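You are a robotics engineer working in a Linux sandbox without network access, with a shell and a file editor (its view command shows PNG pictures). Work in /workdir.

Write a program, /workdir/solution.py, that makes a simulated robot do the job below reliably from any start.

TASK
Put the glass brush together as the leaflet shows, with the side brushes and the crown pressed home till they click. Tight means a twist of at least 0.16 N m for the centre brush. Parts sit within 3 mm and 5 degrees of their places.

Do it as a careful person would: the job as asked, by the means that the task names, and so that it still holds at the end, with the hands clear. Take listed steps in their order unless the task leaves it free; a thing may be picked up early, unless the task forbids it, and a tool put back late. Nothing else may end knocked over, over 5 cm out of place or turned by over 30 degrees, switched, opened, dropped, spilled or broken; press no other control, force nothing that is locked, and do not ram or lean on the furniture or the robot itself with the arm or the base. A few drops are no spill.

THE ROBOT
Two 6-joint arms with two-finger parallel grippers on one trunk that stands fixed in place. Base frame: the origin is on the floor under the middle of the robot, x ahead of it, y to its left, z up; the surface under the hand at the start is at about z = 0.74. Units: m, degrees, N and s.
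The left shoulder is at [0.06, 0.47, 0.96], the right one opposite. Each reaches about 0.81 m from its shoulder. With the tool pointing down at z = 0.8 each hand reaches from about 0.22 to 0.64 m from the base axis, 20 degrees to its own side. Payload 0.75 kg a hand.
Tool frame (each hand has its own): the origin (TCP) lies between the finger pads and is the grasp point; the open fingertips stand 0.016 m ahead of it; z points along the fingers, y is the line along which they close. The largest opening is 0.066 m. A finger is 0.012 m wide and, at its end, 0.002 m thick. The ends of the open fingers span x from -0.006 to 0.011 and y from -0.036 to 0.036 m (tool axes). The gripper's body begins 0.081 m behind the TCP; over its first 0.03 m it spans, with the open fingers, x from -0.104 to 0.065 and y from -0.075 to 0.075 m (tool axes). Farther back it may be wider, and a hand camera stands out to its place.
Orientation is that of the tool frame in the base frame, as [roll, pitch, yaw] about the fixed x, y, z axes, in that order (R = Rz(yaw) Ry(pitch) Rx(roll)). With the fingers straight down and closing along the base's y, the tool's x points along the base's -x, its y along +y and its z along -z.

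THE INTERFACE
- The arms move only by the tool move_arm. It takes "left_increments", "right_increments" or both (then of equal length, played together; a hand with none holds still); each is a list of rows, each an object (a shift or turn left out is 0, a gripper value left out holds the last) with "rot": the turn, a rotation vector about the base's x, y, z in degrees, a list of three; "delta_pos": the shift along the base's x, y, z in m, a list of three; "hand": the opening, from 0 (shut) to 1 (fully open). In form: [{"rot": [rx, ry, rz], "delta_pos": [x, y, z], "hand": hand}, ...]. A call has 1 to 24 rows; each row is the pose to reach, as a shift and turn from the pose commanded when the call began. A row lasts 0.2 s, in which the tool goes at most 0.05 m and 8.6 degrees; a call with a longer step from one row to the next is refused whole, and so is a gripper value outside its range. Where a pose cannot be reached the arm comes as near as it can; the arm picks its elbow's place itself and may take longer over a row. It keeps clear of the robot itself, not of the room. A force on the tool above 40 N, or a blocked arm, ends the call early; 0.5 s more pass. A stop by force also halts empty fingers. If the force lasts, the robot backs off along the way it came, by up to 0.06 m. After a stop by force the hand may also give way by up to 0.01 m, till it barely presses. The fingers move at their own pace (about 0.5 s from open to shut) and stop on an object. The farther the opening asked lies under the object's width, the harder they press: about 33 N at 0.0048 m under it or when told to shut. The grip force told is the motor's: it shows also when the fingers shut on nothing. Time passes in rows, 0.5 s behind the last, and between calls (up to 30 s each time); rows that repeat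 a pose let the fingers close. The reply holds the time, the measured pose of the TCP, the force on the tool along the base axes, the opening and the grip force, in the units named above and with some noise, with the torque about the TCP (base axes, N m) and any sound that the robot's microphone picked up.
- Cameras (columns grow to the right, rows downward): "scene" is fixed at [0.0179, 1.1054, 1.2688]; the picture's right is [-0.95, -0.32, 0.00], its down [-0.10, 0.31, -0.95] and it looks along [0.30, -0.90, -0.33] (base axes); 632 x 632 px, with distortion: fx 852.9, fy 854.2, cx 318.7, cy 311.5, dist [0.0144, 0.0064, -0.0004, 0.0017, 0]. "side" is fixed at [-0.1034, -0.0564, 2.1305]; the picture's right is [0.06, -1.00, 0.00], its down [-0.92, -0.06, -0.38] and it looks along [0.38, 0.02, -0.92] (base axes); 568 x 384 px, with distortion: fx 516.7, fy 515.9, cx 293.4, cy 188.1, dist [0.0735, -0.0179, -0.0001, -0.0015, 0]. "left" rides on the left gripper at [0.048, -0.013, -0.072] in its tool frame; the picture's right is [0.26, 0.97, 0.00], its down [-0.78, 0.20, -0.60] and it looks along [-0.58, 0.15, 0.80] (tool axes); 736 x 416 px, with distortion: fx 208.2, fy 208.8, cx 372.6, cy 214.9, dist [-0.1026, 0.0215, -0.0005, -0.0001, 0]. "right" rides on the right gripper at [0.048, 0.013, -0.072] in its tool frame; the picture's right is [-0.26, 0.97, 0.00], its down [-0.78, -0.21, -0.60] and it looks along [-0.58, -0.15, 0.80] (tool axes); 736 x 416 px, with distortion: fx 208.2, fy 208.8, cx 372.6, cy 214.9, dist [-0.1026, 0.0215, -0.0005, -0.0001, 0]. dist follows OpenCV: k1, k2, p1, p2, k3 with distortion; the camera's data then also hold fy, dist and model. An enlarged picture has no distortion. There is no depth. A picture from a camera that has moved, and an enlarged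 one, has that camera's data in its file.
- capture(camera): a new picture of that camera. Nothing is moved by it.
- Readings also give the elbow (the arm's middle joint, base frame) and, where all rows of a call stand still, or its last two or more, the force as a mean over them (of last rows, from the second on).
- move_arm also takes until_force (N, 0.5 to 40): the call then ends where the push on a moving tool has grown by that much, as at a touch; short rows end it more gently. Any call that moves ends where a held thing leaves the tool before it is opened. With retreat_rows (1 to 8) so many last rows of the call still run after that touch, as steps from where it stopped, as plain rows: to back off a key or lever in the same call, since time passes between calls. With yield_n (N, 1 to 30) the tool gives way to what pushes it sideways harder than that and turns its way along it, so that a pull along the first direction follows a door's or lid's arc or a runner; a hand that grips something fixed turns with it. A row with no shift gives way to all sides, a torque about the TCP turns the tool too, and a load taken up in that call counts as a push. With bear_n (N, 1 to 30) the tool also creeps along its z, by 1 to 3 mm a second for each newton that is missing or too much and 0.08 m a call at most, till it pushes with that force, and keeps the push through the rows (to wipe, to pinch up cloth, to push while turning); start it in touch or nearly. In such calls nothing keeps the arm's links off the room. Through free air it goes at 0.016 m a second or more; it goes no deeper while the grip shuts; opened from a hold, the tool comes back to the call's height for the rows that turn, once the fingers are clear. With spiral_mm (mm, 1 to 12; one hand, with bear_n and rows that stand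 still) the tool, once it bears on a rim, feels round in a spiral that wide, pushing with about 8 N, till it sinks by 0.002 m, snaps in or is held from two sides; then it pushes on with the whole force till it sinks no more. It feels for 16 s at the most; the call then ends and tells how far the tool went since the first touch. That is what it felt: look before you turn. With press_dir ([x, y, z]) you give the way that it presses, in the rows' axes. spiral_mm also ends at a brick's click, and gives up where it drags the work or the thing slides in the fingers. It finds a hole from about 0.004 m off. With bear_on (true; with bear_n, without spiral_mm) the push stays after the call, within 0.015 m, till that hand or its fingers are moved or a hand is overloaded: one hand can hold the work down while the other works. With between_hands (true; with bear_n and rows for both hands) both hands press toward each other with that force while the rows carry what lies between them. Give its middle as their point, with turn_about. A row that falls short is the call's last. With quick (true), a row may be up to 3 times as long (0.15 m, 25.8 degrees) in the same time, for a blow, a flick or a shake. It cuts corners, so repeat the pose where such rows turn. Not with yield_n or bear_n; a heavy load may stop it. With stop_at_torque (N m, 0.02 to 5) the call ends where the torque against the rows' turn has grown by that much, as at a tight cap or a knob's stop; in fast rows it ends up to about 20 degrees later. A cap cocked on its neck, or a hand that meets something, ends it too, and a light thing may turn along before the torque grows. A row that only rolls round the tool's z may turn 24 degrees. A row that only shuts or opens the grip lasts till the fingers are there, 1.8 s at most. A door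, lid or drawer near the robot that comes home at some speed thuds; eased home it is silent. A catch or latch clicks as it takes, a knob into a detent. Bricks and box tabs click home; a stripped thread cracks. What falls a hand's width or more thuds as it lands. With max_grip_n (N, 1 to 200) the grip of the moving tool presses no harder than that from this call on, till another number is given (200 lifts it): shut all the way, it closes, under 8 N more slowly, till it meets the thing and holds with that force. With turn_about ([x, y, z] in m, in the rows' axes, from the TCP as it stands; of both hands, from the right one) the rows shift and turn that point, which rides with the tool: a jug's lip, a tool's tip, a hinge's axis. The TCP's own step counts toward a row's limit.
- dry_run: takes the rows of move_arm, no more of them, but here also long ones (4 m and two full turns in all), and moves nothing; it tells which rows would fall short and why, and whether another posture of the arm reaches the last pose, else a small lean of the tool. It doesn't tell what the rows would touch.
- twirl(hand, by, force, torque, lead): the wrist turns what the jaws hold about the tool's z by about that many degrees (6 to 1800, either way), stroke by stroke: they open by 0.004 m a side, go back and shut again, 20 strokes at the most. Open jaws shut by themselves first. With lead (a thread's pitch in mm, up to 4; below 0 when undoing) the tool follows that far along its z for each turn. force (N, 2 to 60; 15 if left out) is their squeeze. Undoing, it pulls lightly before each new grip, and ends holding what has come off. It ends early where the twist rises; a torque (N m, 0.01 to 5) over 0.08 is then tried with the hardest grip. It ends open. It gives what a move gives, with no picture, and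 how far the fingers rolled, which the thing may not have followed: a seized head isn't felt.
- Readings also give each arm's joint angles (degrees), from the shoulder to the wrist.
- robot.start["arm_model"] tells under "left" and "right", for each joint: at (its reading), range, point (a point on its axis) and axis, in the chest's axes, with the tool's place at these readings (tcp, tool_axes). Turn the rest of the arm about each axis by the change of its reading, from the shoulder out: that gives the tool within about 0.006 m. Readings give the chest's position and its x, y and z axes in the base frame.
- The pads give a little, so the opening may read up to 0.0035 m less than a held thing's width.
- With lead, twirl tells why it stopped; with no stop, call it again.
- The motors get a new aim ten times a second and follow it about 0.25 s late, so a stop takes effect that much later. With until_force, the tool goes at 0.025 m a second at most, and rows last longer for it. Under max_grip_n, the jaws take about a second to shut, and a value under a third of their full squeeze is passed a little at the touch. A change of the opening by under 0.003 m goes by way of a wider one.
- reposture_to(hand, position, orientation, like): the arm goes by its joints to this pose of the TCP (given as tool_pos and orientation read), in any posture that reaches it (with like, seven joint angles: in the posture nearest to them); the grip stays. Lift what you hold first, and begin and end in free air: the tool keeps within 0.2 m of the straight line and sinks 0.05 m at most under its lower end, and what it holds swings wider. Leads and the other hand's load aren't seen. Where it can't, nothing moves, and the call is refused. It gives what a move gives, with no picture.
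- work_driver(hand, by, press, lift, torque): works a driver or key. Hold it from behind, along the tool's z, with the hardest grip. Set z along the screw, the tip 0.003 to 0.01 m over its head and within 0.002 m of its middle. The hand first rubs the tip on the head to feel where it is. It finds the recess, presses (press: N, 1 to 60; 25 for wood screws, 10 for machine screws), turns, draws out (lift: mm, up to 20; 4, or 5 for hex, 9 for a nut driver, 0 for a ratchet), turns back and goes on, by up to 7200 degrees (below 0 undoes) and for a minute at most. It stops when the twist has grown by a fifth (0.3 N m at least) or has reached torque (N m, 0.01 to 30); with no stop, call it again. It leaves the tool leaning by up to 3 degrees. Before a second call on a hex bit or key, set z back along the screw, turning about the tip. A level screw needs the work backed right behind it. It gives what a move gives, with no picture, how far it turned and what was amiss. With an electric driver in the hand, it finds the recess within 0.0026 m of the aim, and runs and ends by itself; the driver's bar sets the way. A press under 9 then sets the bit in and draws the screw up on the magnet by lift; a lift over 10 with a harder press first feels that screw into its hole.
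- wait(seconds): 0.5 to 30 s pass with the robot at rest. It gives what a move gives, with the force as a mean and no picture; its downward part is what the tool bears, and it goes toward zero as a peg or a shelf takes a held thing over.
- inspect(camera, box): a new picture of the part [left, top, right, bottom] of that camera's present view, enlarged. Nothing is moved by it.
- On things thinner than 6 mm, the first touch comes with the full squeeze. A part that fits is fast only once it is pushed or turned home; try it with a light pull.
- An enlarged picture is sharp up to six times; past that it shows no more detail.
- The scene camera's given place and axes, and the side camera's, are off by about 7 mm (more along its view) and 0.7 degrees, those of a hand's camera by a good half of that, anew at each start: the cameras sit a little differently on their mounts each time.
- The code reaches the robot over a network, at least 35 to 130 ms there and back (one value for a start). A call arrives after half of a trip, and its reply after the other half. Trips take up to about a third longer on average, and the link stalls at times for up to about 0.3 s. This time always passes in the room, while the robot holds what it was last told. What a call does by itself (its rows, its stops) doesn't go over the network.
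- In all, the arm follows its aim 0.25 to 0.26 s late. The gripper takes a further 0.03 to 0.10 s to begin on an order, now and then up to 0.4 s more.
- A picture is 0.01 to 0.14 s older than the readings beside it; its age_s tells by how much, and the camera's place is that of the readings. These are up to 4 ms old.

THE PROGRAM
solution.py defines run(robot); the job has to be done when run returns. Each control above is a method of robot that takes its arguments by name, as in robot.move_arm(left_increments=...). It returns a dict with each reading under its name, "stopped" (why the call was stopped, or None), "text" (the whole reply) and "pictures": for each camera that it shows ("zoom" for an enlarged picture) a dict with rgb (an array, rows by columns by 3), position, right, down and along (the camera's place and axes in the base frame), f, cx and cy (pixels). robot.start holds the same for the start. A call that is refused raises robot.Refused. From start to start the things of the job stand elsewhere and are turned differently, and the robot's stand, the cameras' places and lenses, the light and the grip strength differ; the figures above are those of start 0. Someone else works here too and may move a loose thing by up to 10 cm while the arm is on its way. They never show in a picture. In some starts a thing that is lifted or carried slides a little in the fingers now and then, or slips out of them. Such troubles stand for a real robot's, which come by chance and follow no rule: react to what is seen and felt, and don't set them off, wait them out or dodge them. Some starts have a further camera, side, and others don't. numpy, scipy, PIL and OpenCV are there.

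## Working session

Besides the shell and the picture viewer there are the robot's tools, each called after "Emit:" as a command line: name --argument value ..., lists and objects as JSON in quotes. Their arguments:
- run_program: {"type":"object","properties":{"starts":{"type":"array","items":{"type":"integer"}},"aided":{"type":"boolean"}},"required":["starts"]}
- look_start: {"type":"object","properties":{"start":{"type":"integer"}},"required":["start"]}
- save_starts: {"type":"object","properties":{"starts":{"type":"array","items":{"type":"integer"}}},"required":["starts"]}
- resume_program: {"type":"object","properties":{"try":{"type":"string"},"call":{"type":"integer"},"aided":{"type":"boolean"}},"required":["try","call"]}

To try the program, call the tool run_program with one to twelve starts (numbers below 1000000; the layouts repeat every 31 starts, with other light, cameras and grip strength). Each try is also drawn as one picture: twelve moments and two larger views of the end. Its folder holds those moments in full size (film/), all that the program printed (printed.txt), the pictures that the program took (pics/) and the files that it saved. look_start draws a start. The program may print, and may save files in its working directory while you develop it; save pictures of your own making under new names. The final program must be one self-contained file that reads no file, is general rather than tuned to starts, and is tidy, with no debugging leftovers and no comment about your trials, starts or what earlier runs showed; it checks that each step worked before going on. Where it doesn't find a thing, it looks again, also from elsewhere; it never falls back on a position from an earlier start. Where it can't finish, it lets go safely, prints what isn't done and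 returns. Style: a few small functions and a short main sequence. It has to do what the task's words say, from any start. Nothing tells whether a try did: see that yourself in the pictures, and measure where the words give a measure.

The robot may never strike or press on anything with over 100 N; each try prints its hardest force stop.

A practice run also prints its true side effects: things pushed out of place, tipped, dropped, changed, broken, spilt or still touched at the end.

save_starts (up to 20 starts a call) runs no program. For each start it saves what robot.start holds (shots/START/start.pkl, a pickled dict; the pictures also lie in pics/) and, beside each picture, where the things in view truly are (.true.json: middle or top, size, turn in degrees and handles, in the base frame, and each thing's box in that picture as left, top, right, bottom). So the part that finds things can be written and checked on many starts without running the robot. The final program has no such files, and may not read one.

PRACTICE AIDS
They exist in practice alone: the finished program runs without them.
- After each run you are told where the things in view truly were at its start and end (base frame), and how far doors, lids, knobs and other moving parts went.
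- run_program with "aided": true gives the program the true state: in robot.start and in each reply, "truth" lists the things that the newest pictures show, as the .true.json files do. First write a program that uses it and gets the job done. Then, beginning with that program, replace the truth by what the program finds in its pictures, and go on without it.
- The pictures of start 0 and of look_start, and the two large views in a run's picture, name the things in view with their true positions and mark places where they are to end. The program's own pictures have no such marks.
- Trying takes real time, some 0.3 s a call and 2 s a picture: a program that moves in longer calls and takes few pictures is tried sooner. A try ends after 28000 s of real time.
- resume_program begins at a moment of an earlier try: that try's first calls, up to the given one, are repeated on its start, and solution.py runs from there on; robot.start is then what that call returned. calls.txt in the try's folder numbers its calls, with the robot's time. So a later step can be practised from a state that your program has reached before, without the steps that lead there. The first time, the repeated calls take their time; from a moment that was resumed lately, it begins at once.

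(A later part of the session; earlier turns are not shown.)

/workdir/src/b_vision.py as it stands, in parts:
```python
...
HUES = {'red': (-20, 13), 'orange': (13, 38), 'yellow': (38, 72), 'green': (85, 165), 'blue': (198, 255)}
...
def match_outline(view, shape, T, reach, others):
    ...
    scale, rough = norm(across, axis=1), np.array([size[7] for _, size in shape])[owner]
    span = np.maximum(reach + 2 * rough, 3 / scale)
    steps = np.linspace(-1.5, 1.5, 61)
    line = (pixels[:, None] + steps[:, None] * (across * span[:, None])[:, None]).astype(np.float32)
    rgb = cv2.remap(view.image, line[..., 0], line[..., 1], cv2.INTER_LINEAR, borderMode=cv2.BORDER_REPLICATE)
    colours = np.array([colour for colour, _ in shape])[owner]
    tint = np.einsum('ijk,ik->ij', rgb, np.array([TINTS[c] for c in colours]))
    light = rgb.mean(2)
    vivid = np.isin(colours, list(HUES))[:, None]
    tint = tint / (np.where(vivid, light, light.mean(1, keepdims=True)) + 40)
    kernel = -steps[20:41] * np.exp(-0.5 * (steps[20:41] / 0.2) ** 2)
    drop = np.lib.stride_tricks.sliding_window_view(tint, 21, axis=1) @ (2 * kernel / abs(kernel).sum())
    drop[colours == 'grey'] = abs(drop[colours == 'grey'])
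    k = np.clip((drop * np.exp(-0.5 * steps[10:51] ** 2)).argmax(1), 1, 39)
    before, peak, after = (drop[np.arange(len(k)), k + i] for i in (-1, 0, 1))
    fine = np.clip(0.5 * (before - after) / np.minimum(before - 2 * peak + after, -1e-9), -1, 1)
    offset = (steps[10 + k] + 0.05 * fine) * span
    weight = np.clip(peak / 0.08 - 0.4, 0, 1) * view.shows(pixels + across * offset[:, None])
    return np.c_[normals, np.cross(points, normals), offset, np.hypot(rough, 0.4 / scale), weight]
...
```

```bash
cd /workdir; for f in dev/lib.py dev/draw.py dev/base0.py dev/e0.py dev/t2.py dev/t3.py dev/summ.py; do echo "=== $f"; cat $f; done
```

```text
=== dev/lib.py
import glob,os
exec(''.join(open(f).read() for f in sorted(glob.glob('/workdir/src/*.py'))))
np.set_printoptions(precision=2,suppress=True,linewidth=170)
import pickle,sys,time
from mont import mont
exec(open('/workdir/dev/draw.py').read())
=== dev/draw.py
def draw(view,items,s=1):
    im=(255*(np.clip(view.image,0,255)/255)**0.8).astype(np.uint8)
    im[view.hidden>0]=im[view.hidden>0]//2+np.array([0,20,40],np.uint8)
    im=cv2.resize(im,None,fx=s,fy=s,interpolation=cv2.INTER_CUBIC)
    for shape,T in items:
        P,N,K=outline(shape,apply(inv(T),view.pose[:3,3]))
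        for q in view.pixels(apply(T,P)):
            cv2.circle(im,tuple(int(round(((a+.5)*s-.5)*8)) for a in np.clip(q,-1e4,1e4)),7,(0,255,255),-1,cv2.LINE_AA,3)
    return im
=== dev/base0.py
import numpy as np, pickle, time
from scipy.spatial.transform import Rotation as Rot
np.set_printoptions(precision=4, suppress=True, linewidth=160)
LOG=[]
class B:
    def __init__(s, robot):
        s.r=robot; s.last=robot.start
    def pose(s,h):
        return np.array(s.last[h+'_tool_pos']), Rot.from_euler('xyz',s.last[h+'_orientation'],degrees=True).as_matrix()
    def step(s,h,d,rv=(0,0,0),hand=None,n=None,hold=0,**kw):
        d=np.array(d,float); rv=np.array(rv,float)
        n=n or max(1,int(np.ceil(max(np.linalg.norm(d)/0.03,np.linalg.norm(rv)/7))))
        while n+hold>24:
            s.step(h,d/2,rv/2,hand); d=d/2; rv=rv/2; n=(n+1)//2
        rows=[dict(delta_pos=list(d*min(1,(i+1)/n)),rot=list(rv*min(1,(i+1)/n))) for i in range(n+hold)]
        if hand is not None:
            for r in rows: r['hand']=hand
        s.last=s.r.move_arm(**{h+'_increments':rows},**kw)
        if s.last['stopped']: print('STOP',s.last['stopped'])
        return s.last
    def go(s,h,p,R,it=1,hand=None,verbose=True):
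        for i in range(it):
            p0,R0=s.pose(h)
            s.step(h,np.array(p)-p0,Rot.from_matrix(R@R0.T).as_rotvec(degrees=True),hand)
            p0,R0=s.pose(h)
            if verbose: print(h,'err',(p0-p)*1000,Rot.from_matrix(R0@R.T).as_rotvec(degrees=True).round(1),'F',s.last[h+'_force'],'t',s.last['t'])
    def snap(s,cam,box=None,tag=''):
        r=s.r.capture(camera=cam) if box is None else s.r.inspect(camera=cam,box=[int(b) for b in box])
        p=list(r['pictures'].values())[0]
        LOG.append(dict(tag=tag,cam=cam,pic=p,read={k:v for k,v in s.last.items() if k not in('pictures',)},box=box))
        return p
def toolR(az,tilt,roll=0):
    return (Rot.from_euler('z',az,degrees=True)*Rot.from_euler('y',-tilt,degrees=True)*Rot.from_euler('x',180,degrees=True)*Rot.from_euler('z',roll,degrees=True)).as_matrix()
def proj(pic,P):
    import cv2
    R=np.array([pic['right'],pic['down'],pic['along']]); X=(np.atleast_2d(P)-pic['position'])@R.T
    x=X[:,:2]/X[:,2:]
    if 'dist' in pic:
        k1,k2,p1,p2,k3=pic['dist']; r2=(x**2).sum(1,keepdims=True); x=x*(1+k1*r2+k2*r2**2)
    return x*[pic['f'],pic.get('fy',pic['f'])]+[pic['cx'],pic['cy']]
def boxat(pic,P,rad):
    c=proj(pic,P)[0]; d=np.linalg.norm(np.array(P)-pic['position']); r=rad/d*pic['f']
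    H,W=pic['rgb'].shape[:2]
    return [max(0,c[0]-r),max(0,c[1]-r),min(W,c[0]+r),min(H,c[1]+r)]
def save():
    pickle.dump(LOG,open('log.pkl','wb'))
=== dev/e0.py
def jmove(b,side,a,hand=None):
    a0=joints(side,b.last); n=int(np.ceil(max(abs(a-a0).sum()/np.radians(8),1)))
    Ts=[fk(side,a0+(a-a0)*(i+1)/n) for i in range(n)]
    n=int(np.ceil(max(1,sum(np.linalg.norm((x-y)[:3,3])/0.03+Rot.from_matrix(x[:3,:3]@y[:3,:3].T).magnitude()/np.radians(6.5) for x,y in zip([fk(side,a0)]+Ts,Ts)))))
    Ts=[fk(side,a0+(a-a0)*(i+1)/n) for i in range(n)]
    T0=b.cmd.get(side,read_pose(side,b.last))
    for k in range(0,n,24):
        rows=[dict(delta_pos=list(T[:3,3]-T0[:3,3]),rot=list(Rot.from_matrix(T[:3,:3]@T0[:3,:3].T).as_rotvec(degrees=True))) for T in Ts[k:k+24]]
        if hand is not None:
            for r in rows: r['hand']=hand
        b.last=b.r.move_arm(**{side+'_increments':rows}); T0=Ts[k:k+24][-1]
        if b.last['stopped']: print('STOP',b.last['stopped'])
    b.cmd[side]=T0
    if 0: print(side,'jerr',np.degrees(joints(side,b.last)-a).round(1),'perr',((read_pose(side,b.last)-T0)[:3,3]*1000).round(1),'a',np.degrees(a).round(0))
=== dev/t2.py
from lib import *
import v1
out=[]
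for s in range(3):
    t=time.time(); sc=[]
    for l in pickle.load(open(f'runs/005_start{s}/log.pkl','rb')):
        if l['tag']!='cal': continue
        v=View(l['pic']); b=find_base(v); sc.append(b.score if b else 0)
        if b: out.append(dict(start=s,side=l['cam'],C=inv(v.pose)@b.pose,Tc=v.pose,read=l['read'],H=b.information))
    print(s,np.array(sc),time.time()-t)
pickle.dump(out,open('dev/cal.pkl','wb'))
=== dev/t3.py
import sys,pickle,time; sys.path.insert(0,'dev')
from v1 import *
from scipy.optimize import least_squares
np.set_printoptions(precision=1,suppress=True,linewidth=170)
D=pickle.load(open('dev/cal.pkl','rb'))
truth={0:(0.444,-0.076,-86),1:(0.467,-0.055,-80),2:(0.476,-0.114,-89)}
def log(T): return np.r_[T[:3,3],Rot.from_matrix(T[:3,:3]).as_rotvec()]
def chain(side,a):
    F=[shift(0.06,0.47 if side=='left' else -0.47,0.96)@turn('z',a[0])]
    F.append(F[-1]@turn('y',a[1])); F.append(F[-1]@shift(.06,0,.3)@turn('y',a[2])); F.append(F[-1]@shift(z=.3)@turn('z',a[3])); F.append(F[-1]@turn('y',a[4])); F.append(F[-1]@turn('z',a[5]))
    return F
def grav(side,a):
    F=chain(side,a); ax=[2,1,1,2,1,2]
    M=[(1,0.8,apply(F[1],[0.02,0,0.2])),(2,0.75,apply(F[2],[0,0,0.17])),(5,0.8,apply(F[5],[-0.005,0,0.1]))]
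    return np.array([sum(np.cross(p-F[j][:3,3],[0,0,-9.8*m])@F[j][:3,ax[j]] for k,m,p in M if k>=j) for j in range(6)])
for opts in (['d','B','X'],):
  print(opts)
  for s in range(3):
    for side in ('left','right'):
        S=[d for d in D if d['start']==s and d['side']==side]
        x,y,yaw=truth[s]; Tb=shift(x,y,0.74)@turn('z',np.radians(yaw+45))
        for d in S:
            d['a']=joints(side,d['read']); d['g']=grav(side,d['a'])
            d['X']=inv(fk(side,d['a']))@d['Tc']
            if (inv(d['C'])@inv(d['Tc'])@Tb)[0,0]<0: d['C']=d['C']@turn('z',np.pi); F=np.diag([-1,-1,1,-1,-1,1]); d['H']=F@d['H']@F
        sc=np.r_[[1e-3]*3,[np.pi/180]*3]
        def cam(p,d):
            P=dict(zip('dBXcsg',p.reshape(-1,6)))
            for k in P:
                if k not in opts: P[k]=P[k]*0
            a=d['a']+np.radians(P['d']+P['c']*d['g']+P['s']*np.tanh(d['g']*20)+P['g']*d['a'])
            Sh=shift(0.06,0.47 if side=='left' else -0.47,0.96)
            return Sh@twist(P['B']*sc)@inv(Sh)@fk(side,a)@d['X']@twist(P['X']*sc)
        def err(p,d):
            Tc=cam(p,d); return log(inv(d['C'])@inv(Tc)@Tb)
        def res(p):
            return np.concatenate([err(p,d)/[5e-4,5e-4,1e-3,3e-3,3e-3,2e-3] for d in S]+[p/np.r_[[5]*6,[30]*3,[5]*3,[4]*3,[.4]*3,[2]*18]])
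        r=least_squares(res,np.zeros(36)); E=np.array([err(r.x,d) for d in S])/sc
        P=dict(zip('dBXcsg',r.x.reshape(-1,6)))
        print(' ',s,side[0],'rms',np.sqrt((E**2).mean(0)).round(2).tolist(),*[k+str(P[k]) for k in opts if len(opts)>2])
=== dev/summ.py
import json,glob,pickle,sys
for s in range(0,31):
    fs=glob.glob(f'shots/{s}/pics/*.true.json')
    if not fs: continue
    seen={}
    for f in fs:
        for t in json.load(open(f))['things']:
            seen[(t['name'],tuple(t['centre']))]=t
    st=pickle.load(open(f'shots/{s}/start.pkl','rb'))
    print(s, list(st['pictures']), [ (k,p['rgb'].shape[:2],round(p['f'])) for k,p in st['pictures'].items()], st['pictures']['scene']['position'], st['chest position'], st['left_tool_pos'], st['right_tool_pos'])
    for k in sorted(seen):
        t=seen[k]; print('   ',t['name'].ljust(20),t['centre'],'yaw',t['yaw'],'tilt',t['tilt'],t['foot_top_z'], t['size'] if s<3 else '')
```

```bash
cd /workdir; cat dev/v1.py; python3 dev/summ.py | head -80
```

```text
import numpy as np, cv2
from scipy.spatial.transform import Rotation as Rot
def unit(v):
    v=np.asarray(v,float); return v/(np.linalg.norm(v,axis=-1,keepdims=True)+1e-12)
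def pose(R=None,p=(0,0,0)):
    T=np.eye(4); T[:3,3]=p
    if R is not None: T[:3,:3]=R
    return T
inv=np.linalg.inv
def apply(T,P): return np.asarray(P)@T[:3,:3].T+T[:3,3]
def twist(x): return pose(Rot.from_rotvec(x[3:]).as_matrix(),x[:3])
class View:
    def __init__(s,pic):
        s.rgb=pic['rgb']; s.T=pose(np.array([pic['right'],pic['down'],pic['along']]).T,pic['position'])
        s.T[:3,:3]=Rot.from_matrix(s.T[:3,:3]).as_matrix()
        s.f=np.array([pic['f'],pic.get('fy',pic['f'])]); s.c=np.array([pic['cx'],pic['cy']],float); s.dist=pic.get('dist')
        s.img=cv2.GaussianBlur(s.rgb.astype(np.float32),(0,0),0.8)
    def project(s,X):
        x=X[...,:2]/np.maximum(X[...,2:],1e-3)
        if s.dist is not None:
            r2=(x**2).sum(-1,keepdims=True); x=x*(1+s.dist[0]*r2+s.dist[1]*r2**2)
        return x*s.f+s.c
    def sample(s,q):
        return cv2.remap(s.img,q[...,0].astype(np.float32),q[...,1].astype(np.float32),cv2.INTER_LINEAR,borderMode=cv2.BORDER_REPLICATE)
TINT=dict(red=(1,-.5,-.5),blue=(-.7,-.3,1),green=(-.6,1,-.4),yellow=(.5,.5,-1),orange=(1,0,-1),black=(-.33,-.33,-.33),grey=(.33,.33,.33))
def solid(colour,z0,z1,r0,r1=None,xy=(0,0),bore=0):
    return (colour,np.array([xy[0],xy[1],z0,z1,r0,r0 if r1 is None else r1,bore])/1000)
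def hits(g,eye,d):
    x,y,z0,z1,r0,r1,bore=g
    dz=np.where(abs(d[:,2])<1e-9,1e-9,d[:,2])
    ta,tb=(z0-eye[2])/dz,(z1-eye[2])/dz
    t0,t1=np.maximum(np.minimum(ta,tb),0),np.maximum(ta,tb)
    k=(r1-r0)/(z1-z0); o=eye[:2]-(x,y); ro=r0+k*(eye[2]-z0); rd=k*dz
    a=(d[:,:2]**2).sum(1)-rd**2; b=d[:,:2]@o-ro*rd; c=o@o-ro**2
    F=lambda t:a*t*t+2*b*t+c
    root=np.sqrt(np.maximum(b*b-a*c,0)); te=(-b-root)/np.where(abs(a)<1e-12,1e-12,a)
    t=np.where(F(t0)<=0,t0,np.where((b*b>a*c)&(te>=t0)&(te<=t1),te,np.inf))
    if bore:
        rr=lambda t:np.linalg.norm(o+d[:,:2]*t[:,None],axis=1)
        t=np.where((rr(t0)<bore)&(rr(t1)<bore),np.inf,t)
    return np.where(t1>0,t,np.inf)
def outline(model,eye,step=0.002,eps=0.0004):
    P,Tg,K=[],[],[]
    for i,(col,g) in enumerate(model):
        x,y,z0,z1,r0,r1,bore=g
        for z,r in [(z0,r0),(z1,r1)]+([(z0,bore),(z1,bore)] if bore else []):
            a=np.linspace(0,2*np.pi,int(np.clip(2*np.pi*r/step,12,120)),endpoint=False)
            P.append(np.c_[x+r*np.cos(a),y+r*np.sin(a),z+0*a]); Tg.append(np.c_[-np.sin(a),np.cos(a),0*a]); K+= [i]*len(a)
        o=eye[:2]-(x,y); c=(r0+(r1-r0)/(z1-z0)*(eye[2]-z0))/np.linalg.norm(o)
        if abs(c)<1:
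            for a in np.arctan2(o[1],o[0])+np.array([-1,1])*np.arccos(c):
                A=np.array([x+r0*np.cos(a),y+r0*np.sin(a),z0]); B=np.array([x+r1*np.cos(a),y+r1*np.sin(a),z1])
                n=max(2,int((z1-z0)/step)); u=(np.arange(n)[:,None]+.5)/n
                P.append(A+u*(B-A)); Tg.append(np.tile(unit(B-A),(n,1))); K+=[i]*n
    P,Tg,K=np.vstack(P),np.vstack(Tg),np.array(K)
    N=unit(np.cross(Tg,P-eye))
    names=np.array([c for c,g in model]+[''])
    sides=[]
    for sg in (1,-1):
        t=np.array([hits(g,eye,P+sg*eps*N-eye) for c,g in model]+[np.full(len(P),9.)])
        sides.append((t.argmin(0),t.min(0)))
    (ia,ta),(ib,tb)=sides
    flip=(ia==K)&(ib!=K)
    N[flip]*=-1
    inner,outer,tout=np.where(flip,ia,ib),np.where(flip,ib,ia),np.where(flip,tb,ta)
    keep=(inner==K)&(names[outer]!=names[K])&(tout>0.99)
    return P[keep],N[keep],names[K[keep]],names[outer[keep]],K[keep]
def match(view,X,N,col,reach):
    q=view.project(X); n=view.project(X+1e-4*N)-q; scale=np.linalg.norm(n,axis=1)/1e-4; n=unit(n)
    s=np.arange(-reach-3,reach+3.1,0.5)
    prof=np.einsum('ijk,ik->ij',view.sample(q[:,None]+s[None,:,None]*n[:,None]),np.array([TINT[c] for c in col]))
    g=(prof[:,:-6]+prof[:,1:-5]-prof[:,5:-1]-prof[:,6:])/2; s=s[3:-3]
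    k=np.clip((g*np.exp(-.5*(s/reach)**2)).argmax(1),1,len(s)-2); i=np.arange(len(k))
    a,b,c=g[i,k-1],g[i,k],g[i,k+1]
    off=s[k]+0.5*np.clip(0.5*(a-c)/np.minimum(a-2*b+c,-1e-6),-1,1)
    h,w=view.rgb.shape[:2]
    ok=(q>3).all(1)&(q[:,0]<w-4)&(q[:,1]<h-4)&(X[:,2]>0.01)&(b>4)
    return q,n,off,np.where(ok,np.minimum(b/12,1),0),scale
def fit(view,model,C,reaches=(30,20,12,8,5,4,3,3)):
    for reach in reaches:
        P,N,col,out,K=outline(model,inv(C)[:3,3])
        q,n,off,w,scale=match(view,apply(C,P),N@C[:3,:3].T,col,reach)
        goal=q+n*off[:,None]
        for _ in range(4):
            r=((view.project(apply(C,P))-goal)*n).sum(1)
            J=np.array([(((view.project(apply(C@twist(e*1e-5),P))-goal)*n).sum(1)-r)/1e-5 for e in np.eye(6)]).T
            W=w/(1+(r/(reach/4))**2)**2
            C=C@twist(-np.linalg.solve(J.T@(J*W[:,None])+np.diag([1e3]*3+[10]*3),J.T@(W*r)))
    return C,dict(q=view.project(apply(C,P)),goal=goal,r=r,w=W,K=K,P=P,N=N,scale=scale)
def draw(view,info,s=1):
    im=cv2.resize(view.rgb,None,fx=s,fy=s,interpolation=cv2.INTER_CUBIC)
    for q,w in zip(info['q'],info['w']):
        cv2.circle(im,tuple(int(round(((a+.5)*s-.5)*8)) for a in np.clip(q,-1e4,1e4)),8,(0,255,0) if w>.3 else (255,0,255),-1,cv2.LINE_AA,3)
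    return im
def base_model(R=55,zt=38,zd=21,rs=12.5,rd=85,z0=10):
    return [solid('black',z0,zd,rd)]+[solid(c,zd,zt,rs,xy=(R*np.cos(a),R*np.sin(a))) for c,a in zip(['red','blue']*2,np.arange(4)*np.pi/2)]
def base_model(R=58,zt=38,zd=21,zr=18,rs=12.5,rd=85,r2=80,z0=10,ch=0.5):
    m=[solid('black',z0,zr,rd),solid('black',zr,zd,rd,r2)]
    for c,a in zip(['red','blue']*2,np.arange(4)*np.pi/2):
        xy=(R*np.cos(a),R*np.sin(a)); m+=[solid(c,zd,zt,rs,xy=xy)]
    return m
def base_model(R=58,zt=38,zd=20.6,zr=17.2,rs=13,rd=85,r2=75,z0=9):
    m=[solid('black',z0,zr,rd),solid('black',zr,zd,rd,r2)]
    for c,a in zip(['red','blue']*2,np.arange(4)*np.pi/2):
        xy=(R*np.cos(a),R*np.sin(a)); m+=[solid(c,zd,zt,rs,xy=xy)]
    return m
def turn(axis,a):
    return pose(Rot.from_euler(axis,a).as_matrix())
def shift(x=0,y=0,z=0): return pose(None,(x,y,z))
def fk(side,a):
    return shift(0.06,0.47 if side=='left' else -0.47,0.96)@turn('z',a[0])@turn('y',a[1])@shift(.06,0,.3)@turn('y',a[2])@shift(z=.3)@turn('z',a[3])@turn('y',a[4])@turn('z',a[5])@shift(z=.2)
def ik(side,T):
    w=T[:3,3]-0.2*T[:3,2]-(0.06,0.47 if side=='left' else -0.47,0.96)
    a1=np.arctan2(w[1],w[0]); L1=np.hypot(.06,.3); d=np.linalg.norm(w); b=np.arctan2(.06,.3)
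    c=(d*d-L1*L1-.09)/(2*L1*.3)
    if abs(c)>0.985: return None
    e=np.arccos(c); a3=e+b; a2=np.arctan2(np.hypot(w[0],w[1]),w[2])-np.arctan2(.3*np.sin(e),L1+.3*np.cos(e))-b
    R=(turn('z',a1)@turn('y',a2+a3))[:3,:3].T@T[:3,:3]
    a4,a5,a6=Rot.from_matrix(R).as_euler('ZYZ')
    return np.array([a1,a2,a3,a4,a5,a6])
def joints(side,rd):
    s=-1 if side=='left' else 1
    return np.radians(np.array(rd[side+'_joint angles'])[[0,1,3,4,5,6]])*[s,1,1,s,1,s]
def read_pose(side,rd): return pose(Rot.from_euler('xyz',rd[side+'_orientation'],degrees=True).as_matrix(),rd[side+'_tool_pos'])
HUES=dict(red=(-20,13),orange=(13,38),yellow=(38,72),green=(85,165),blue=(198,255))
def colours(view):
    img=view.img; px=img.reshape(-1,3)[::7]; px=px[(px.max(1)<240)&(px.min(1)>40)&(px.min(1)>0.7*px.max(1))]
    gain=np.median(px.mean(1,keepdims=True)/px,axis=0) if len(px)>100 else np.ones(3)
    h,s,v=cv2.split(cv2.cvtColor((img*gain).astype(np.float32),cv2.COLOR_RGB2HSV))
    h=(h+20)%360-20; vivid=(s>0.4)&(s*v>9)
    m={c:vivid&(h>=a)&(h<b) for c,(a,b) in HUES.items()}
    return m
def rays(view,q):
    x=(np.asarray(q,float)-view.c)/view.f; u=x.copy()
    if view.dist is not None:
        for _ in range(20):
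            r2=(u**2).sum(-1,keepdims=True); u=x/(1+view.dist[0]*r2+view.dist[1]*r2**2)
    return np.concatenate([u,np.ones_like(u[...,:1])],-1)
def find_base(view,Tc):
    m=colours(view); B=[]
    for c in ('red','blue'):
        n,lab,st,cen=cv2.connectedComponentsWithStats(m[c].astype(np.uint8))
        for s,q in zip(st[1:],cen[1:]):
            d=Tc[:3,:3]@rays(view,q); t=(0.772-Tc[2,3])/d[2]
            if t<=0: continue
            size=np.sqrt(s[4])*t/view.f[0]
            if 0.012<size<0.04: B.append((c,Tc[:3,3]+t*d,q))
    best=(0,None)
    S=np.array([[0.058*np.cos(a),0.058*np.sin(a),0.031] for a in np.arange(4)*np.pi/2])
    for c,p,_ in B:
        for c2,p2,_ in B:
            if c!='red' or c2!='blue' or not 0.06<np.linalg.norm(p2-p)<0.105: continue
            for sg in (1,-1):
                z=complex(*(p2-p)[:2])/(0.058*complex(-1,sg)); o=complex(*p[:2])-0.058*z
                pairs=[]
                for k in range(4):
                    e=o+z*0.058*1j**k
                    d,q=min([(abs(complex(*x[:2])-e),i) for i,(cc,x,qq) in enumerate(B) if cc==('red','blue')[k%2]])
                    if d<0.016: pairs.append((k,B[q][2]))
                if len(pairs)<3: continue
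                C=inv(Tc)@pose(Rot.from_euler('z',np.angle(z)).as_matrix(),(o.real,o.imag,0.74))
                from scipy.optimize import least_squares
                f=lambda x:np.r_[(view.project(apply(C@twist(x),S[[k for k,q in pairs]]))-[q for k,q in pairs]).ravel(),x[3:5]*30]
                C=C@twist(least_squares(f,np.zeros(6)).x)
                C,I=fit(view,base_model(),C,reaches=(12,8,6,4,3,3))
                sc=I['w'].mean()
                if sc>best[0]: best=(sc,C,I)
                if sc>0.55: return best
    return best
0 ['scene', 'right', 'left', 'side'] [('scene', (632, 632), 853), ('right', (416, 736), 208), ('left', (416, 736), 208), ('side', (384, 568), 517)] [0.0179 1.1054 1.2688] [-0.0002, 0.0, 0.9599] [0.3659, 0.2036, 1.0511] [0.3164, -0.1585, 1.0353]
    brush base           [0.444, -0.076, 0.763] yaw -86.0 tilt 0 [0.74, 0.786] [0.17, 0.17, 0.046]
    centre brush         [0.563, -0.223, 0.827] yaw 56.0 tilt 0 [0.74, 0.914] [0.054, 0.054, 0.174]
    centre brush board   [0.435, -0.34, 0.752] yaw -90.0 tilt 0 [0.74, 0.764] [0.25, 0.19, 0.024]
    crown brush          [0.352, -0.223, 0.767] yaw 101.0 tilt 0 [0.748, 0.785] [0.038, 0.038, 0.038]
    guide ring           [0.478, -0.444, 0.754] yaw 84.0 tilt 0 [0.747, 0.76] [0.126, 0.126, 0.012]
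    side brush           [0.341, 0.023, 0.763] yaw 79.0 tilt 90 [0.731, 0.794] [0.046, 0.046, 0.158]
    side brush           [0.363, 0.31, 0.819] yaw -31.0 tilt 0 [0.74, 0.898] [0.046, 0.046, 0.158]
    side brush           [0.411, 0.2, 0.771] yaw 98.0 tilt 90 [0.748, 0.794] [0.046, 0.046, 0.158]
    side brush           [0.526, 0.063, 0.819] yaw -153.0 tilt 0 [0.74, 0.898] [0.046, 0.046, 0.158]
    side brush board     [0.433, 0.185, 0.753] yaw -92.0 tilt 0 [0.74, 0.766] [0.18, 0.18, 0.026]
1 ['scene', 'right', 'left', 'side'] [('scene', (632, 632), 853), ('right', (416, 736), 208), ('left', (416, 736), 208), ('side', (384, 568), 471)] [0.0148 1.1151 1.184 ] [-0.0, -0.0, 0.9599] [0.3341, 0.1183, 1.043] [0.3285, -0.1325, 1.0273]
    brush base           [0.467, -0.055, 0.763] yaw -80.0 tilt 0 [0.74, 0.786] [0.17, 0.17, 0.046]
    centre brush         [0.568, -0.37, 0.767] yaw -101.0 tilt 90 [0.73, 0.804] [0.054, 0.054, 0.174]
    centre brush board   [0.38, -0.338, 0.752] yaw -92.0 tilt 0 [0.74, 0.764] [0.25, 0.19, 0.024]
    crown brush          [0.535, -0.213, 0.759] yaw 121.0 tilt 0 [0.74, 0.778] [0.038, 0.038, 0.038]
    glass brush leaflet  [0.698, -0.061, 0.873] yaw -96.0 tilt 0 [0.74, 1.005] [0.42, 0.193, 0.265]
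    guide ring           [0.383, -0.472, 0.753] yaw 130.0 tilt 6 [0.738, 0.768] [0.126, 0.126, 0.012]
    side brush           [0.318, -0.069, 0.819] yaw -63.0 tilt 0 [0.74, 0.898] [0.046, 0.046, 0.158]
    side brush           [0.331, 0.159, 0.771] yaw -177.0 tilt 90 [0.739, 0.802] [0.046, 0.046, 0.158]
    side brush           [0.463, 0.327, 0.819] yaw -95.0 tilt 0 [0.74, 0.898] [0.046, 0.046, 0.158]
    side brush           [0.527, 0.153, 0.819] yaw 18.0 tilt 0 [0.74, 0.898] [0.046, 0.046, 0.158]
    side brush board     [0.324, 0.178, 0.753] yaw -91.0 tilt 0 [0.74, 0.766] [0.18, 0.18, 0.026]
2 ['scene', 'right', 'left', 'side'] [('scene', (632, 632), 853), ('right', (416, 736), 208), ('left', (416, 736), 208), ('side', (384, 568), 434)] [-0.0347  1.0052  1.2426] [0.0, -0.0, 0.9599] [0.3432, 0.0871, 0.9702] [0.3157, -0.1611, 1.0655]
    brush base           [0.476, -0.114, 0.763] yaw -89.0 tilt 0 [0.74, 0.786] [0.17, 0.17, 0.046]
    centre brush         [0.582, -0.307, 0.827] yaw 116.0 tilt 0 [0.74, 0.914] [0.054, 0.054, 0.174]
    centre brush board   [0.421, -0.395, 0.752] yaw -86.0 tilt 0 [0.74, 0.764] [0.25, 0.19, 0.024]
    crown brush          [0.469, -0.267, 0.767] yaw 88.0 tilt 0 [0.748, 0.786] [0.038, 0.038, 0.038]
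    guide ring           [0.485, -0.483, 0.753] yaw -120.0 tilt 7 [0.738, 0.769] [0.126, 0.126, 0.012]
    side brush           [0.367, 0.273, 0.819] yaw -176.0 tilt 0 [0.74, 0.898] [0.046, 0.046, 0.158]
    side brush           [0.503, 0.279, 0.819] yaw -116.0 tilt 0 [0.74, 0.898] [0.046, 0.046, 0.158]
    side brush           [0.525, 0.063, 0.819] yaw 170.0 tilt 0 [0.74, 0.898] [0.046, 0.046, 0.158]
    side brush           [0.566, 0.148, 0.819] yaw 12.0 tilt 0 [0.74, 0.898] [0.046, 0.046, 0.158]
    side brush board     [0.407, 0.114, 0.753] yaw -73.0 tilt 0 [0.74, 0.766] [0.18, 0.18, 0.026]
3 ['scene', 'right', 'left', 'side'] [('scene', (632, 632), 853), ('right', (416, 736), 208), ('left', (416, 736), 208), ('side', (384, 568), 517)] [0.1875 0.6925 1.1907] [-0.0, -0.0, 0.9599] [0.34, 0.1, 1.0141] [0.3697, -0.1944, 1.0142]
    brush base           [0.405, -0.11, 0.763] yaw -90.0 tilt 0 [0.74, 0.786] 
    centre brush         [0.413, -0.315, 0.835] yaw 1.0 tilt 0 [0.748, 0.922] 
    centre brush board   [0.387, -0.411, 0.752] yaw -105.0 tilt 0 [0.74, 0.764] 
    crown brush          [0.462, -0.238, 0.759] yaw 109.0 tilt 0 [0.74, 0.778] 
    glass brush leaflet  [0.677, -0.2, 0.873] yaw -82.0 tilt 0 [0.74, 1.005] 
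    guide ring           [0.337, -0.546, 0.752] yaw -36.0 tilt 6 [0.738, 0.766] 
    side brush           [0.354, 0.023, 0.819] yaw -21.0 tilt 0 [0.74, 0.898] 
    side brush           [0.416, 0.244, 0.819] yaw -63.0 tilt 0 [0.74, 0.898] 
    side brush           [0.467, 0.041, 0.77] yaw 158.0 tilt 82 [0.736, 0.804] 
    side brush           [0.467, 0.164, 0.771] yaw -30.0 tilt 90 [0.743, 0.798] 
    side brush board     [0.385, 0.14, 0.753] yaw -90.0 tilt 0 [0.74, 0.766] 
4 ['scene', 'right', 'left', 'side'] [('scene', (632, 632), 806), ('right', (416, 736), 208), ('left', (416, 736), 208), ('side', (384, 568), 517)] [0.2145 0.7887 1.2487] [0.0001, -0.0, 0.96] [0.3402, 0.099, 1.0287] [0.3643, -0.2061, 1.0181]
    brush base           [0.355, -0.11, 0.763] yaw -90.0 tilt 0 [0.74, 0.786] 
    centre brush         [0.446, -0.25, 0.827] yaw 24.0 tilt 0 [0.74, 0.914] 
    centre brush board   [0.303, -0.41, 0.752] yaw -69.0 tilt 0 [0.74, 0.764] 
    crown brush          [0.244, -0.411, 0.767] yaw -51.0 tilt 0 [0.748, 0.785] 
    glass brush leaflet  [0.654, -0.073, 0.873] yaw -103.0 tilt 0 [0.74, 1.005] 
    guide ring           [0.337, -0.521, 0.754] yaw -80.0 tilt 1 [0.747, 0.76] 
    side brush           [0.32, 0.267, 0.819] yaw -34.0 tilt 0 [0.74, 0.898] 
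    side brush           [0.353, 0.027, 0.819] yaw -136.0 tilt 0 [0.74, 0.898] 
    side brush           [0.466, 0.051, 0.819] yaw 162.0 tilt 0 [0.74, 0.898] 
    side brush           [0.579, 0.161, 0.763] yaw -177.0 tilt 90 [0.737, 0.789] 
    side brush board     [0.335, 0.14, 0.753] yaw -90.0 tilt 0 [0.74, 0.766] 
5 ['scene', 'right', 'left', 'side'] [('scene', (632, 632), 746), ('right', (416, 736), 208), ('left', (416, 736), 208), ('side', (384, 568), 447)] [-0.3387  0.5157  1.1459] [0.0002, -0.0, 0.9599] [0.2769, 0.0864, 1.0705] [0.3853, -0.1619, 0.9705]
    brush base           [0.355, -0.06, 0.763] yaw -90.0 tilt 0 [0.74, 0.786] 
    centre brush         [0.442, -0.201, 0.827] yaw 101.0 tilt 0 [0.74, 0.914] 
    centre brush board   [0.389, -0.389, 0.752] yaw -105.0 tilt 0 [0.74, 0.764] 
    crown brush          [0.272, -0.192, 0.759] yaw 44.0 tilt 0 [0.74, 0.778] 
    glass brush leaflet  [0.642, -0.095, 0.873] yaw -85.0 tilt 0 [0.74, 1.005] 
    guide ring           [0.359, -0.392, 0.754] yaw 67.0 tilt 0 [0.748, 0.76] 
    side brush           [0.302, 0.064, 0.819] yaw 81.0 tilt 0 [0.74, 0.898] 
    side brush           [0.351, 0.283, 0.771] yaw 102.0 tilt 90 [0.748, 0.794] 
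    side brush           [0.44, 0.151, 0.819] yaw -19.0 tilt 0 [0.74, 0.898] 
    side brush           [0.448, 0.283, 0.819] yaw -53.0 tilt 0 [0.74, 0.898] 
    side brush board     [0.338, 0.202, 0.753] yaw -88.0 tilt 0 [0.74, 0.766] 
6 ['scene', 'right', 'left', 'side'] [('scene', (632, 632), 848), ('right', (416, 736), 208), ('left', (416, 736), 208), ('side', (384, 568), 473)] [0.22   0.8818 1.1233] [-0.0, 0.0, 0.9599] [0.3139, 0.164, 1.0881] [0.2803, -0.075, 1.0465]
    brush base           [0.446, -0.001, 0.763] yaw -88.0 tilt 0 [0.74, 0.786] 
    centre brush         [0.553, -0.22, 0.827] yaw 83.0 tilt 0 [0.74, 0.914] 
    centre brush board   [0.429, -0.269, 0.752] yaw -91.0 tilt 0 [0.74, 0.764] 
    crown brush          [0.601, -0.138, 0.759] yaw -56.0 tilt 0 [0.74, 0.778] 
    guide ring           [0.518, -0.342, 0.754] yaw 75.0 tilt 1 [0.747, 0.761] 
    side brush           [0.366, 0.132, 0.819] yaw 169.0 tilt 0 [0.74, 0.898] 
    side brush           [0.439, 0.239, 0.773] yaw 34.0 tilt 87 [0.742, 0.803] 
    side brush           [0.483, 0.387, 0.819] yaw -27.0 tilt 0 [0.74, 0.898] 
    side brush           [0.559, 0.294, 0.819] yaw 86.0 tilt 0 [0.74, 0.898] Traceback (most recent call last):
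  File "/workdir/dev/summ.py", line 12, in <module>
    t=seen[k]; print('   ',t['name'].ljust(20),t['centre'],'yaw',t['yaw'],'tilt',t['tilt'],t['foot_top_z'], t['size'] if s<3 else '')
               ~~~~~^^^^^^^^^^^^^^^^^^^^^^^^^^^^^^^^^^^^^^^^^^^^^^^^^^^^^^^^^^^^^^^^^^^^^^^^^^^^^^^^^^^^^^^^^^^^^^^^^^^^^^^^^^^^^^^^^
BrokenPipeError: [Errno 32] Broken pipe
```

View /workdir/start0/pics/000_scene.png

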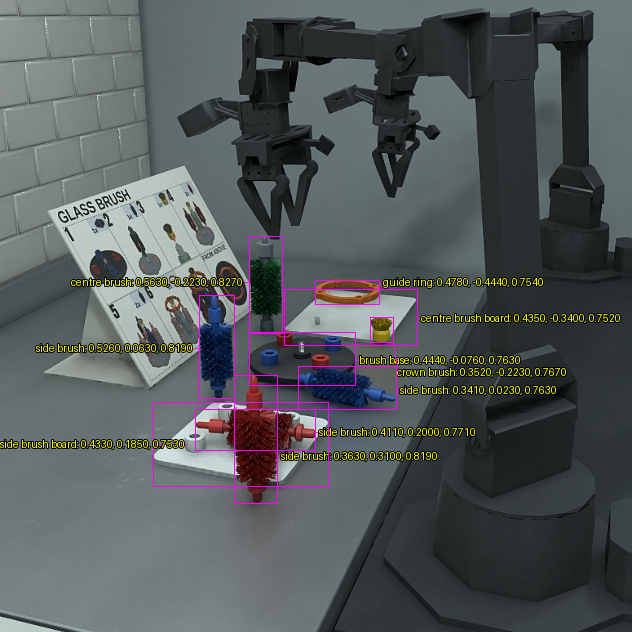

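View /workdir/start0/pics/000_left.png

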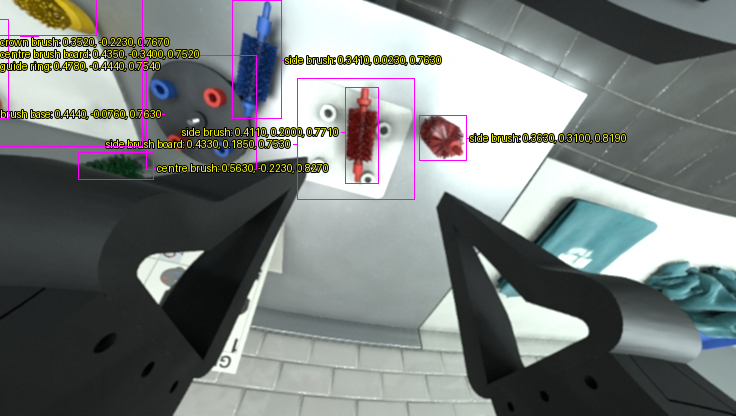

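```bash
cd /workdir; cat dev/e1.py dev/e2.py; cat dev/geo.py dev/mont.py; ls runs/005_start0 runs/005_start0/* | head -80
```

```text
def jmove(b,side,a,hand=None):
    a0=joints(side,b.last); n=int(np.ceil(max(abs(a-a0).sum()/np.radians(8),1)))
    Ts=[fk(side,a0+(a-a0)*(i+1)/n) for i in range(n)]
    n=int(np.ceil(max(1,sum(np.linalg.norm((x-y)[:3,3])/0.03+Rot.from_matrix(x[:3,:3]@y[:3,:3].T).magnitude()/np.radians(6.5) for x,y in zip([fk(side,a0)]+Ts,Ts)))))
    Ts=[fk(side,a0+(a-a0)*(i+1)/n) for i in range(n)]
    T0=b.cmd.get(side,read_pose(side,b.last))
    for k in range(0,n,24):
        rows=[dict(delta_pos=list(T[:3,3]-T0[:3,3]),rot=list(Rot.from_matrix(T[:3,:3]@T0[:3,:3].T).as_rotvec(degrees=True))) for T in Ts[k:k+24]]
        if hand is not None:
            for r in rows: r['hand']=hand
        b.last=b.r.move_arm(**{side+'_increments':rows}); T0=Ts[k:k+24][-1]
        if b.last['stopped']: print('STOP',b.last['stopped'])
    b.cmd[side]=T0
    print(side,'jerr',np.degrees(joints(side,b.last)-a).round(1),'perr',((read_pose(side,b.last)-T0)[:3,3]*1000).round(1),'a',np.degrees(a).round(0))
def run(robot):
    b=B(robot); b.cmd={}
    t=[t for t in robot.start['truth'] if t['name']=='brush base'][0]; base=np.array(t['centre'])
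    rng=np.random.default_rng(1)
    park={'left':np.radians([-10,-20,100,0,90,0]),'right':np.radians([10,-20,100,0,90,0])}
    for side in ('left','right'): jmove(b,side,park[side])
    for side in ('left','right'):
        pic=robot.start['pictures'][side]; X=inv(read_pose(side,robot.start))@View(pic).T
        k=0
        while k<18:
            p=base+rng.uniform([-0.2,-0.3,0.22],[0.08,0.3,0.32])
            if p[1]*(1 if side=='left' else -1)<-0.1: continue
            R=toolR(rng.uniform(-180,180),rng.uniform(0,70),rng.uniform(-180,180)); T=pose(R,p); a=ik(side,T)
            if a is None or (np.degrees(a)<[-100,-90,20,-100,20,-160]).any() or (np.degrees(a)>[100,65,160,100,115,160]).any(): continue
            if min(apply(T,[[-0.11,0,-0.09],[0,0.08,-0.08],[0,-0.08,-0.08],[0.07,0,-0.07]])[:,2])<0.97: continue
            c=apply(inv(T@X),base); u=c[:2]/c[2]
            if c[2]<0 or abs(u[0])>0.9 or not -0.55<u[1]<-0.3+0.15*(abs(u[0])<0.1): continue
            a0=joints(side,b.last)
            if min(fk(side,a0+(a-a0)*s)[2,3] for s in np.linspace(0,1,10))<0.97: continue
            jmove(b,side,a); k+=1
            Tc=read_pose(side,b.last)@X
            pic=dict(pic,position=Tc[:3,3],right=Tc[:3,0],down=Tc[:3,1],along=Tc[:3,2])
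            b.snap(side,boxat(pic,base,0.15),tag='cal')
        jmove(b,side,ik(side,pose(toolR(0,0,180),(0.36,0.15 if side=='left' else -0.25,1.0))))
        for h in (1,0.66,0.33,0):
            b.step(side,(0,0,0),hand=h,n=4); b.snap(side,tag='finger'); b.snap(side,[250,90,500,270],tag='tip')
        b.step(side,(0,0,0),hand=1,n=4)
        if side=='left':
            for az in (19,109):
                jmove(b,side,ik(side,pose(toolR(-az+38 if az==19 else -71,0,180),(0.36,0.25,1.0))))
                b.snap('scene',boxat(robot.start['pictures']['scene'],(0.36,0.25,1.08),0.16),tag='hand')
        jmove(b,side,park[side])
    save()
def run(robot):
    b=B(robot); b.cmd={}
    side='right'; np.set_printoptions(precision=2)
    T=pose(toolR(45,25,180),(0.42,-0.12,0.95)); a=ik(side,T)
    def show(tag):
        q=ik(side,read_pose(side,b.last)); c=ik(side,b.cmd[side])
        print(tag,'t',b.last['t'],'lag',np.degrees(c-q),'q',np.degrees(q-a),'mm',(read_pose(side,b.last)-T)[:3,3]*1000,'F',b.last[side+'_force'])
    jmove(b,side,a)
    for sg in (1,-1):
        jmove(b,side,a+sg*np.radians([4,-3,-4,6,6,6])); jmove(b,side,a); show('arr')
        for w in (0.5,1,3,10,30):
            b.last=robot.wait(seconds=w); show('  w')
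    for k in list(range(1,9))+list(range(7,-5,-1)):
        jmove(b,side,a+k*np.radians([0.3,0.3,0.3,0.3,0.3,0.3])); show('s%d'%k)
    for sg in (1,-1):
        jmove(b,side,a+sg*np.radians([4,-3,-4,6,6,6]))
        T0=b.cmd[side]; Ts=[fk(side,a+sg*np.radians([1,-1.6,-1.6,2,2,2])*(-1)**(i//2)*(1-i//2/10)) for i in range(22)]
        rows=[dict(delta_pos=list(X[:3,3]-T0[:3,3]),rot=list(Rot.from_matrix(X[:3,:3]@T0[:3,:3].T).as_rotvec(degrees=True))) for X in Ts]
        b.last=robot.move_arm(right_increments=rows,quick=True); b.cmd[side]=Ts[-1]; show('dith')
        b.last=robot.wait(seconds=5); show('  w')
import sys; sys.path.insert(0,'dev')
from v1 import *
from scipy.spatial import cKDTree
def refine(views,Cs,make,par,free,reaches=(10,8,6,5,4,3,3,3),fit=fit):
    par=dict(par)
    for reach in reaches:
        A=np.eye(len(free))*1.0; b=np.zeros(len(free)); tot=0; ss=0;n=0
        for i,v in enumerate(views):
            Cs[i],I=fit(v,make(**par),Cs[i],reaches=(reach,reach))
            C=Cs[i]; P,N=I['P'],I['N']; eye=inv(C)[:3,3]
            q=v.project(apply(C,P)); nn=unit(v.project(apply(C,P+1e-4*N))-q)
            r=((q-I['goal'])*nn).sum(1); W=I['w']
            J=np.array([((v.project(apply(C@twist(e*1e-5),P))-q)*nn).sum(1)/1e-5 for e in np.eye(6)]).T
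            G=[]
            for k in free:
                p2=dict(par); p2[k]+=0.1
                P2=outline(make(**p2),eye)[0]; d,j=cKDTree(P2).query(P)
                g=((v.project(apply(C,P2[j]))-q)*nn).sum(1)/0.1; G.append(np.where(d<0.0005,g,0))
            G=np.array(G).T
            H=np.linalg.pinv(J.T@(J*W[:,None])+np.diag([1e3]*3+[10]*3))
            G2=G-J@(H@(J.T@(G*W[:,None])))
            A+=G2.T@(G2*W[:,None]); b+=G2.T@(W*r); tot+=W.sum(); ss+=(W*r*r).sum(); n+=len(W)
        d=-np.linalg.solve(A,b)
        for k,x in zip(free,d): par[k]+=x
        print({k:round(float(par[k]),2) for k in free},'inl',round(tot/n,2),'rms',round(np.sqrt(ss/tot),2))
    return par
import sys
from PIL import Image, ImageDraw
def mont(out, files, cols=2, scale=1.0, label=True):
    ims=[Image.open(f).convert('RGB') if isinstance(f,str) else Image.fromarray(f) for f in files]
    ims=[i.resize((int(i.width*scale),int(i.height*scale)),Image.LANCZOS) for i in ims]
    w=max(i.width for i in ims); h=max(i.height for i in ims)
    rows=(len(ims)+cols-1)//cols
    M=Image.new('RGB',(w*cols,h*rows))
    d=ImageDraw.Draw(M)
    for k,i in enumerate(ims):
        M.paste(i,((k%cols)*w,(k//cols)*h))
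        if label: d.text(((k%cols)*w+3,(k//cols)*h+3), files[k].replace('runs/','').replace('pics/','')[-32:] if isinstance(files[k],str) else str(k), fill=(255,255,0))
    M.save(out)
if __name__=='__main__':
    mont(sys.argv[1], sys.argv[4:], int(sys.argv[2]), float(sys.argv[3]))
runs/005_start0/calls.txt
runs/005_start0/film.png
runs/005_start0/log.pkl
runs/005_start0/printed.txt
runs/005_start0/solution.py

runs/005_start0:
calls.txt
film
film.png
log.pkl
pics
printed.txt
solution.py

runs/005_start0/film:
00_0s.png
01_22s.png
02_41s.png
03_56s.png
04_78s.png
05_99s.png
06_118s.png
07_143s.png
08_172s.png
09_194s.png
10_235s.png
11_264s.png

runs/005_start0/pics:
000_left.json
000_left.png
000_right.json
000_right.png
000_scene.json
000_scene.png
000_side.json
000_side.png
005_zoom.json
005_zoom.png
009_zoom.json
009_zoom.png
012_zoom.json
012_zoom.png
014_zoom.json
014_zoom.png
017_zoom.json
017_zoom.png
021_zoom.json
021_zoom.png
024_zoom.json
024_zoom.png
028_zoom.json
028_zoom.png
032_zoom.json
032_zoom.png
035_zoom.json
035_zoom.png
037_zoom.json
037_zoom.png
040_zoom.json
040_zoom.png
042_zoom.json
042_zoom.png
045_zoom.json
045_zoom.png
049_zoom.json
049_zoom.png
051_zoom.json
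051_zoom.png
055_zoom.json
055_zoom.png
061_zoom.json
061_zoom.png
066_left.json
066_left.png
067_zoom.json
067_zoom.png
069_left.json
069_left.png
```

```bash
cd /workdir; python3 - <<'E'
s=open('src/b_vision.py').read()
s=s.replace("""    vivid = np.isin(colours, list(HUES))[:, None]
    tint = tint / (np.where(vivid, light, light.mean(1, keepdims=True)) + 40)
""","""    by_hue = np.isin(colours, list(HUES)) & ((rough > 0.6 * MM) | (reach > 2 * MM))
    tint = tint / (np.where(by_hue[:, None], light, light.mean(1, keepdims=True)) + 40)
""")
open('src/b_vision.py','w').write(s)
E
cd /workdir; export PYTHONPATH=dev; python3 dev/t2.py; python3 dev/t3.py
```

```text
Traceback (most recent call last):
  File "/workdir/dev/t2.py", line 1, in <module>
    from lib import *
  File "/workdir/dev/lib.py", line 2, in <module>
    exec(''.join(open(f).read() for f in sorted(glob.glob('/workdir/src/*.py'))))
    ~~~~^^^^^^^^^^^^^^^^^^^^^^^^^^^^^^^^^^^^^^^^^^^^^^^^^^^^^^^^^^^^^^^^^^^^^^^^^
  File "<string>", line 9, in <module>
ModuleNotFoundError: No module named 'cv2'
Traceback (most recent call last):
  File "/workdir/dev/t3.py", line 2, in <module>
    from v1 import *
  File "/workdir/dev/v1.py", line 1, in <module>
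    import numpy as np, cv2
ModuleNotFoundError: No module named 'cv2'
```

```bash
cd /workdir; echo $PYTHONPATH; python3 dev/t2.py; python3 dev/t3.py
```

```text
0 [0.84 0.84 0.85 0.83 0.85 0.84 0.84 0.84 0.88 0.86 0.67 0.84 0.86 0.7  0.87 0.88 0.85 0.84 0.84 0.72 0.84 0.63 0.75 0.82 0.79 0.59 0.78 0.81 0.81 0.86 0.8  0.85 0.85
 0.74 0.79 0.65] 3.2754297256469727
1 [0.82 0.82 0.86 0.84 0.85 0.83 0.84 0.85 0.75 0.87 0.89 0.72 0.84 0.87 0.86 0.83 0.61 0.83 0.84 0.81 0.61 0.81 0.82 0.82 0.67 0.84 0.77 0.82 0.54 0.75 0.63 0.64 0.83
 0.82 0.78 0.52] 3.246945858001709
2 [0.84 0.86 0.77 0.86 0.86 0.85 0.86 0.84 0.9  0.81 0.86 0.84 0.91 0.84 0.86 0.9  0.83 0.91 0.81 0.85 0.75 0.61 0.8  0.63 0.63 0.86 0.87 0.87 0.85 0.77 0.9  0.88 0.89
 0.88 0.82 0.58] 2.7969512939453125
['d', 'B', 'X']
  0 l rms [0.18, 0.19, 0.32, 0.06, 0.05, 0.03] d[ 0.1  0.1 -0.1 -1.6  1.2 -0.1] B[ 5.6  3.7 -0.7 -0.1 -0.   0.1] X[-1.4 -0.5  0.2  0.1  0.2  0.1]
  0 r rms [0.17, 0.33, 0.26, 0.05, 0.04, 0.05] d[ 0.6  0.1 -0.1 -4.6 -1.5 -2.7] B[-6.5  4.5 -3.2 -0.2 -0.2  0.6] X[-1.3 -0.3 -4.4  0.2  0.1  0. ]
  1 l rms [0.46, 0.37, 0.47, 0.08, 0.06, 0.08] d[ 0.2  0.7 -0.6 -0.5 -0.5  2.6] B[-6.7 -2.  -1.   0.  -0.4  0.2] X[ 1.6 -1.4 -5.2 -0.2 -0.1 -0.1]
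  1 r rms [0.45, 0.24, 0.41, 0.07, 0.08, 0.05] d[-0.2  0.5 -0.3  1.6  0.3  0.5] B[ 1.7 -3.7 -2.4  0.1 -0.3 -0.2] X[ 0.2  1.8 -2.3 -0.3 -0.  -0. ]
  2 l rms [0.16, 0.18, 0.34, 0.03, 0.04, 0.02] d[-0.4 -0.1  0.2  2.7 -0.9 -2.1] B[-1.5 -2.7  1.1  0.2  0.1 -0.4] X[ 3.5  0.  -5.4  0.1 -0.1 -0.1]
  2 r rms [0.16, 0.28, 0.31, 0.05, 0.05, 0.03] d[ 0.  -0.3 -0.  -0.4  2.7  0.5] B[ 8.5  1.2  0.1 -0.2  0.5  0. ] X[-3.2  0.6  3.4  0.3  0.1  0.1]
```

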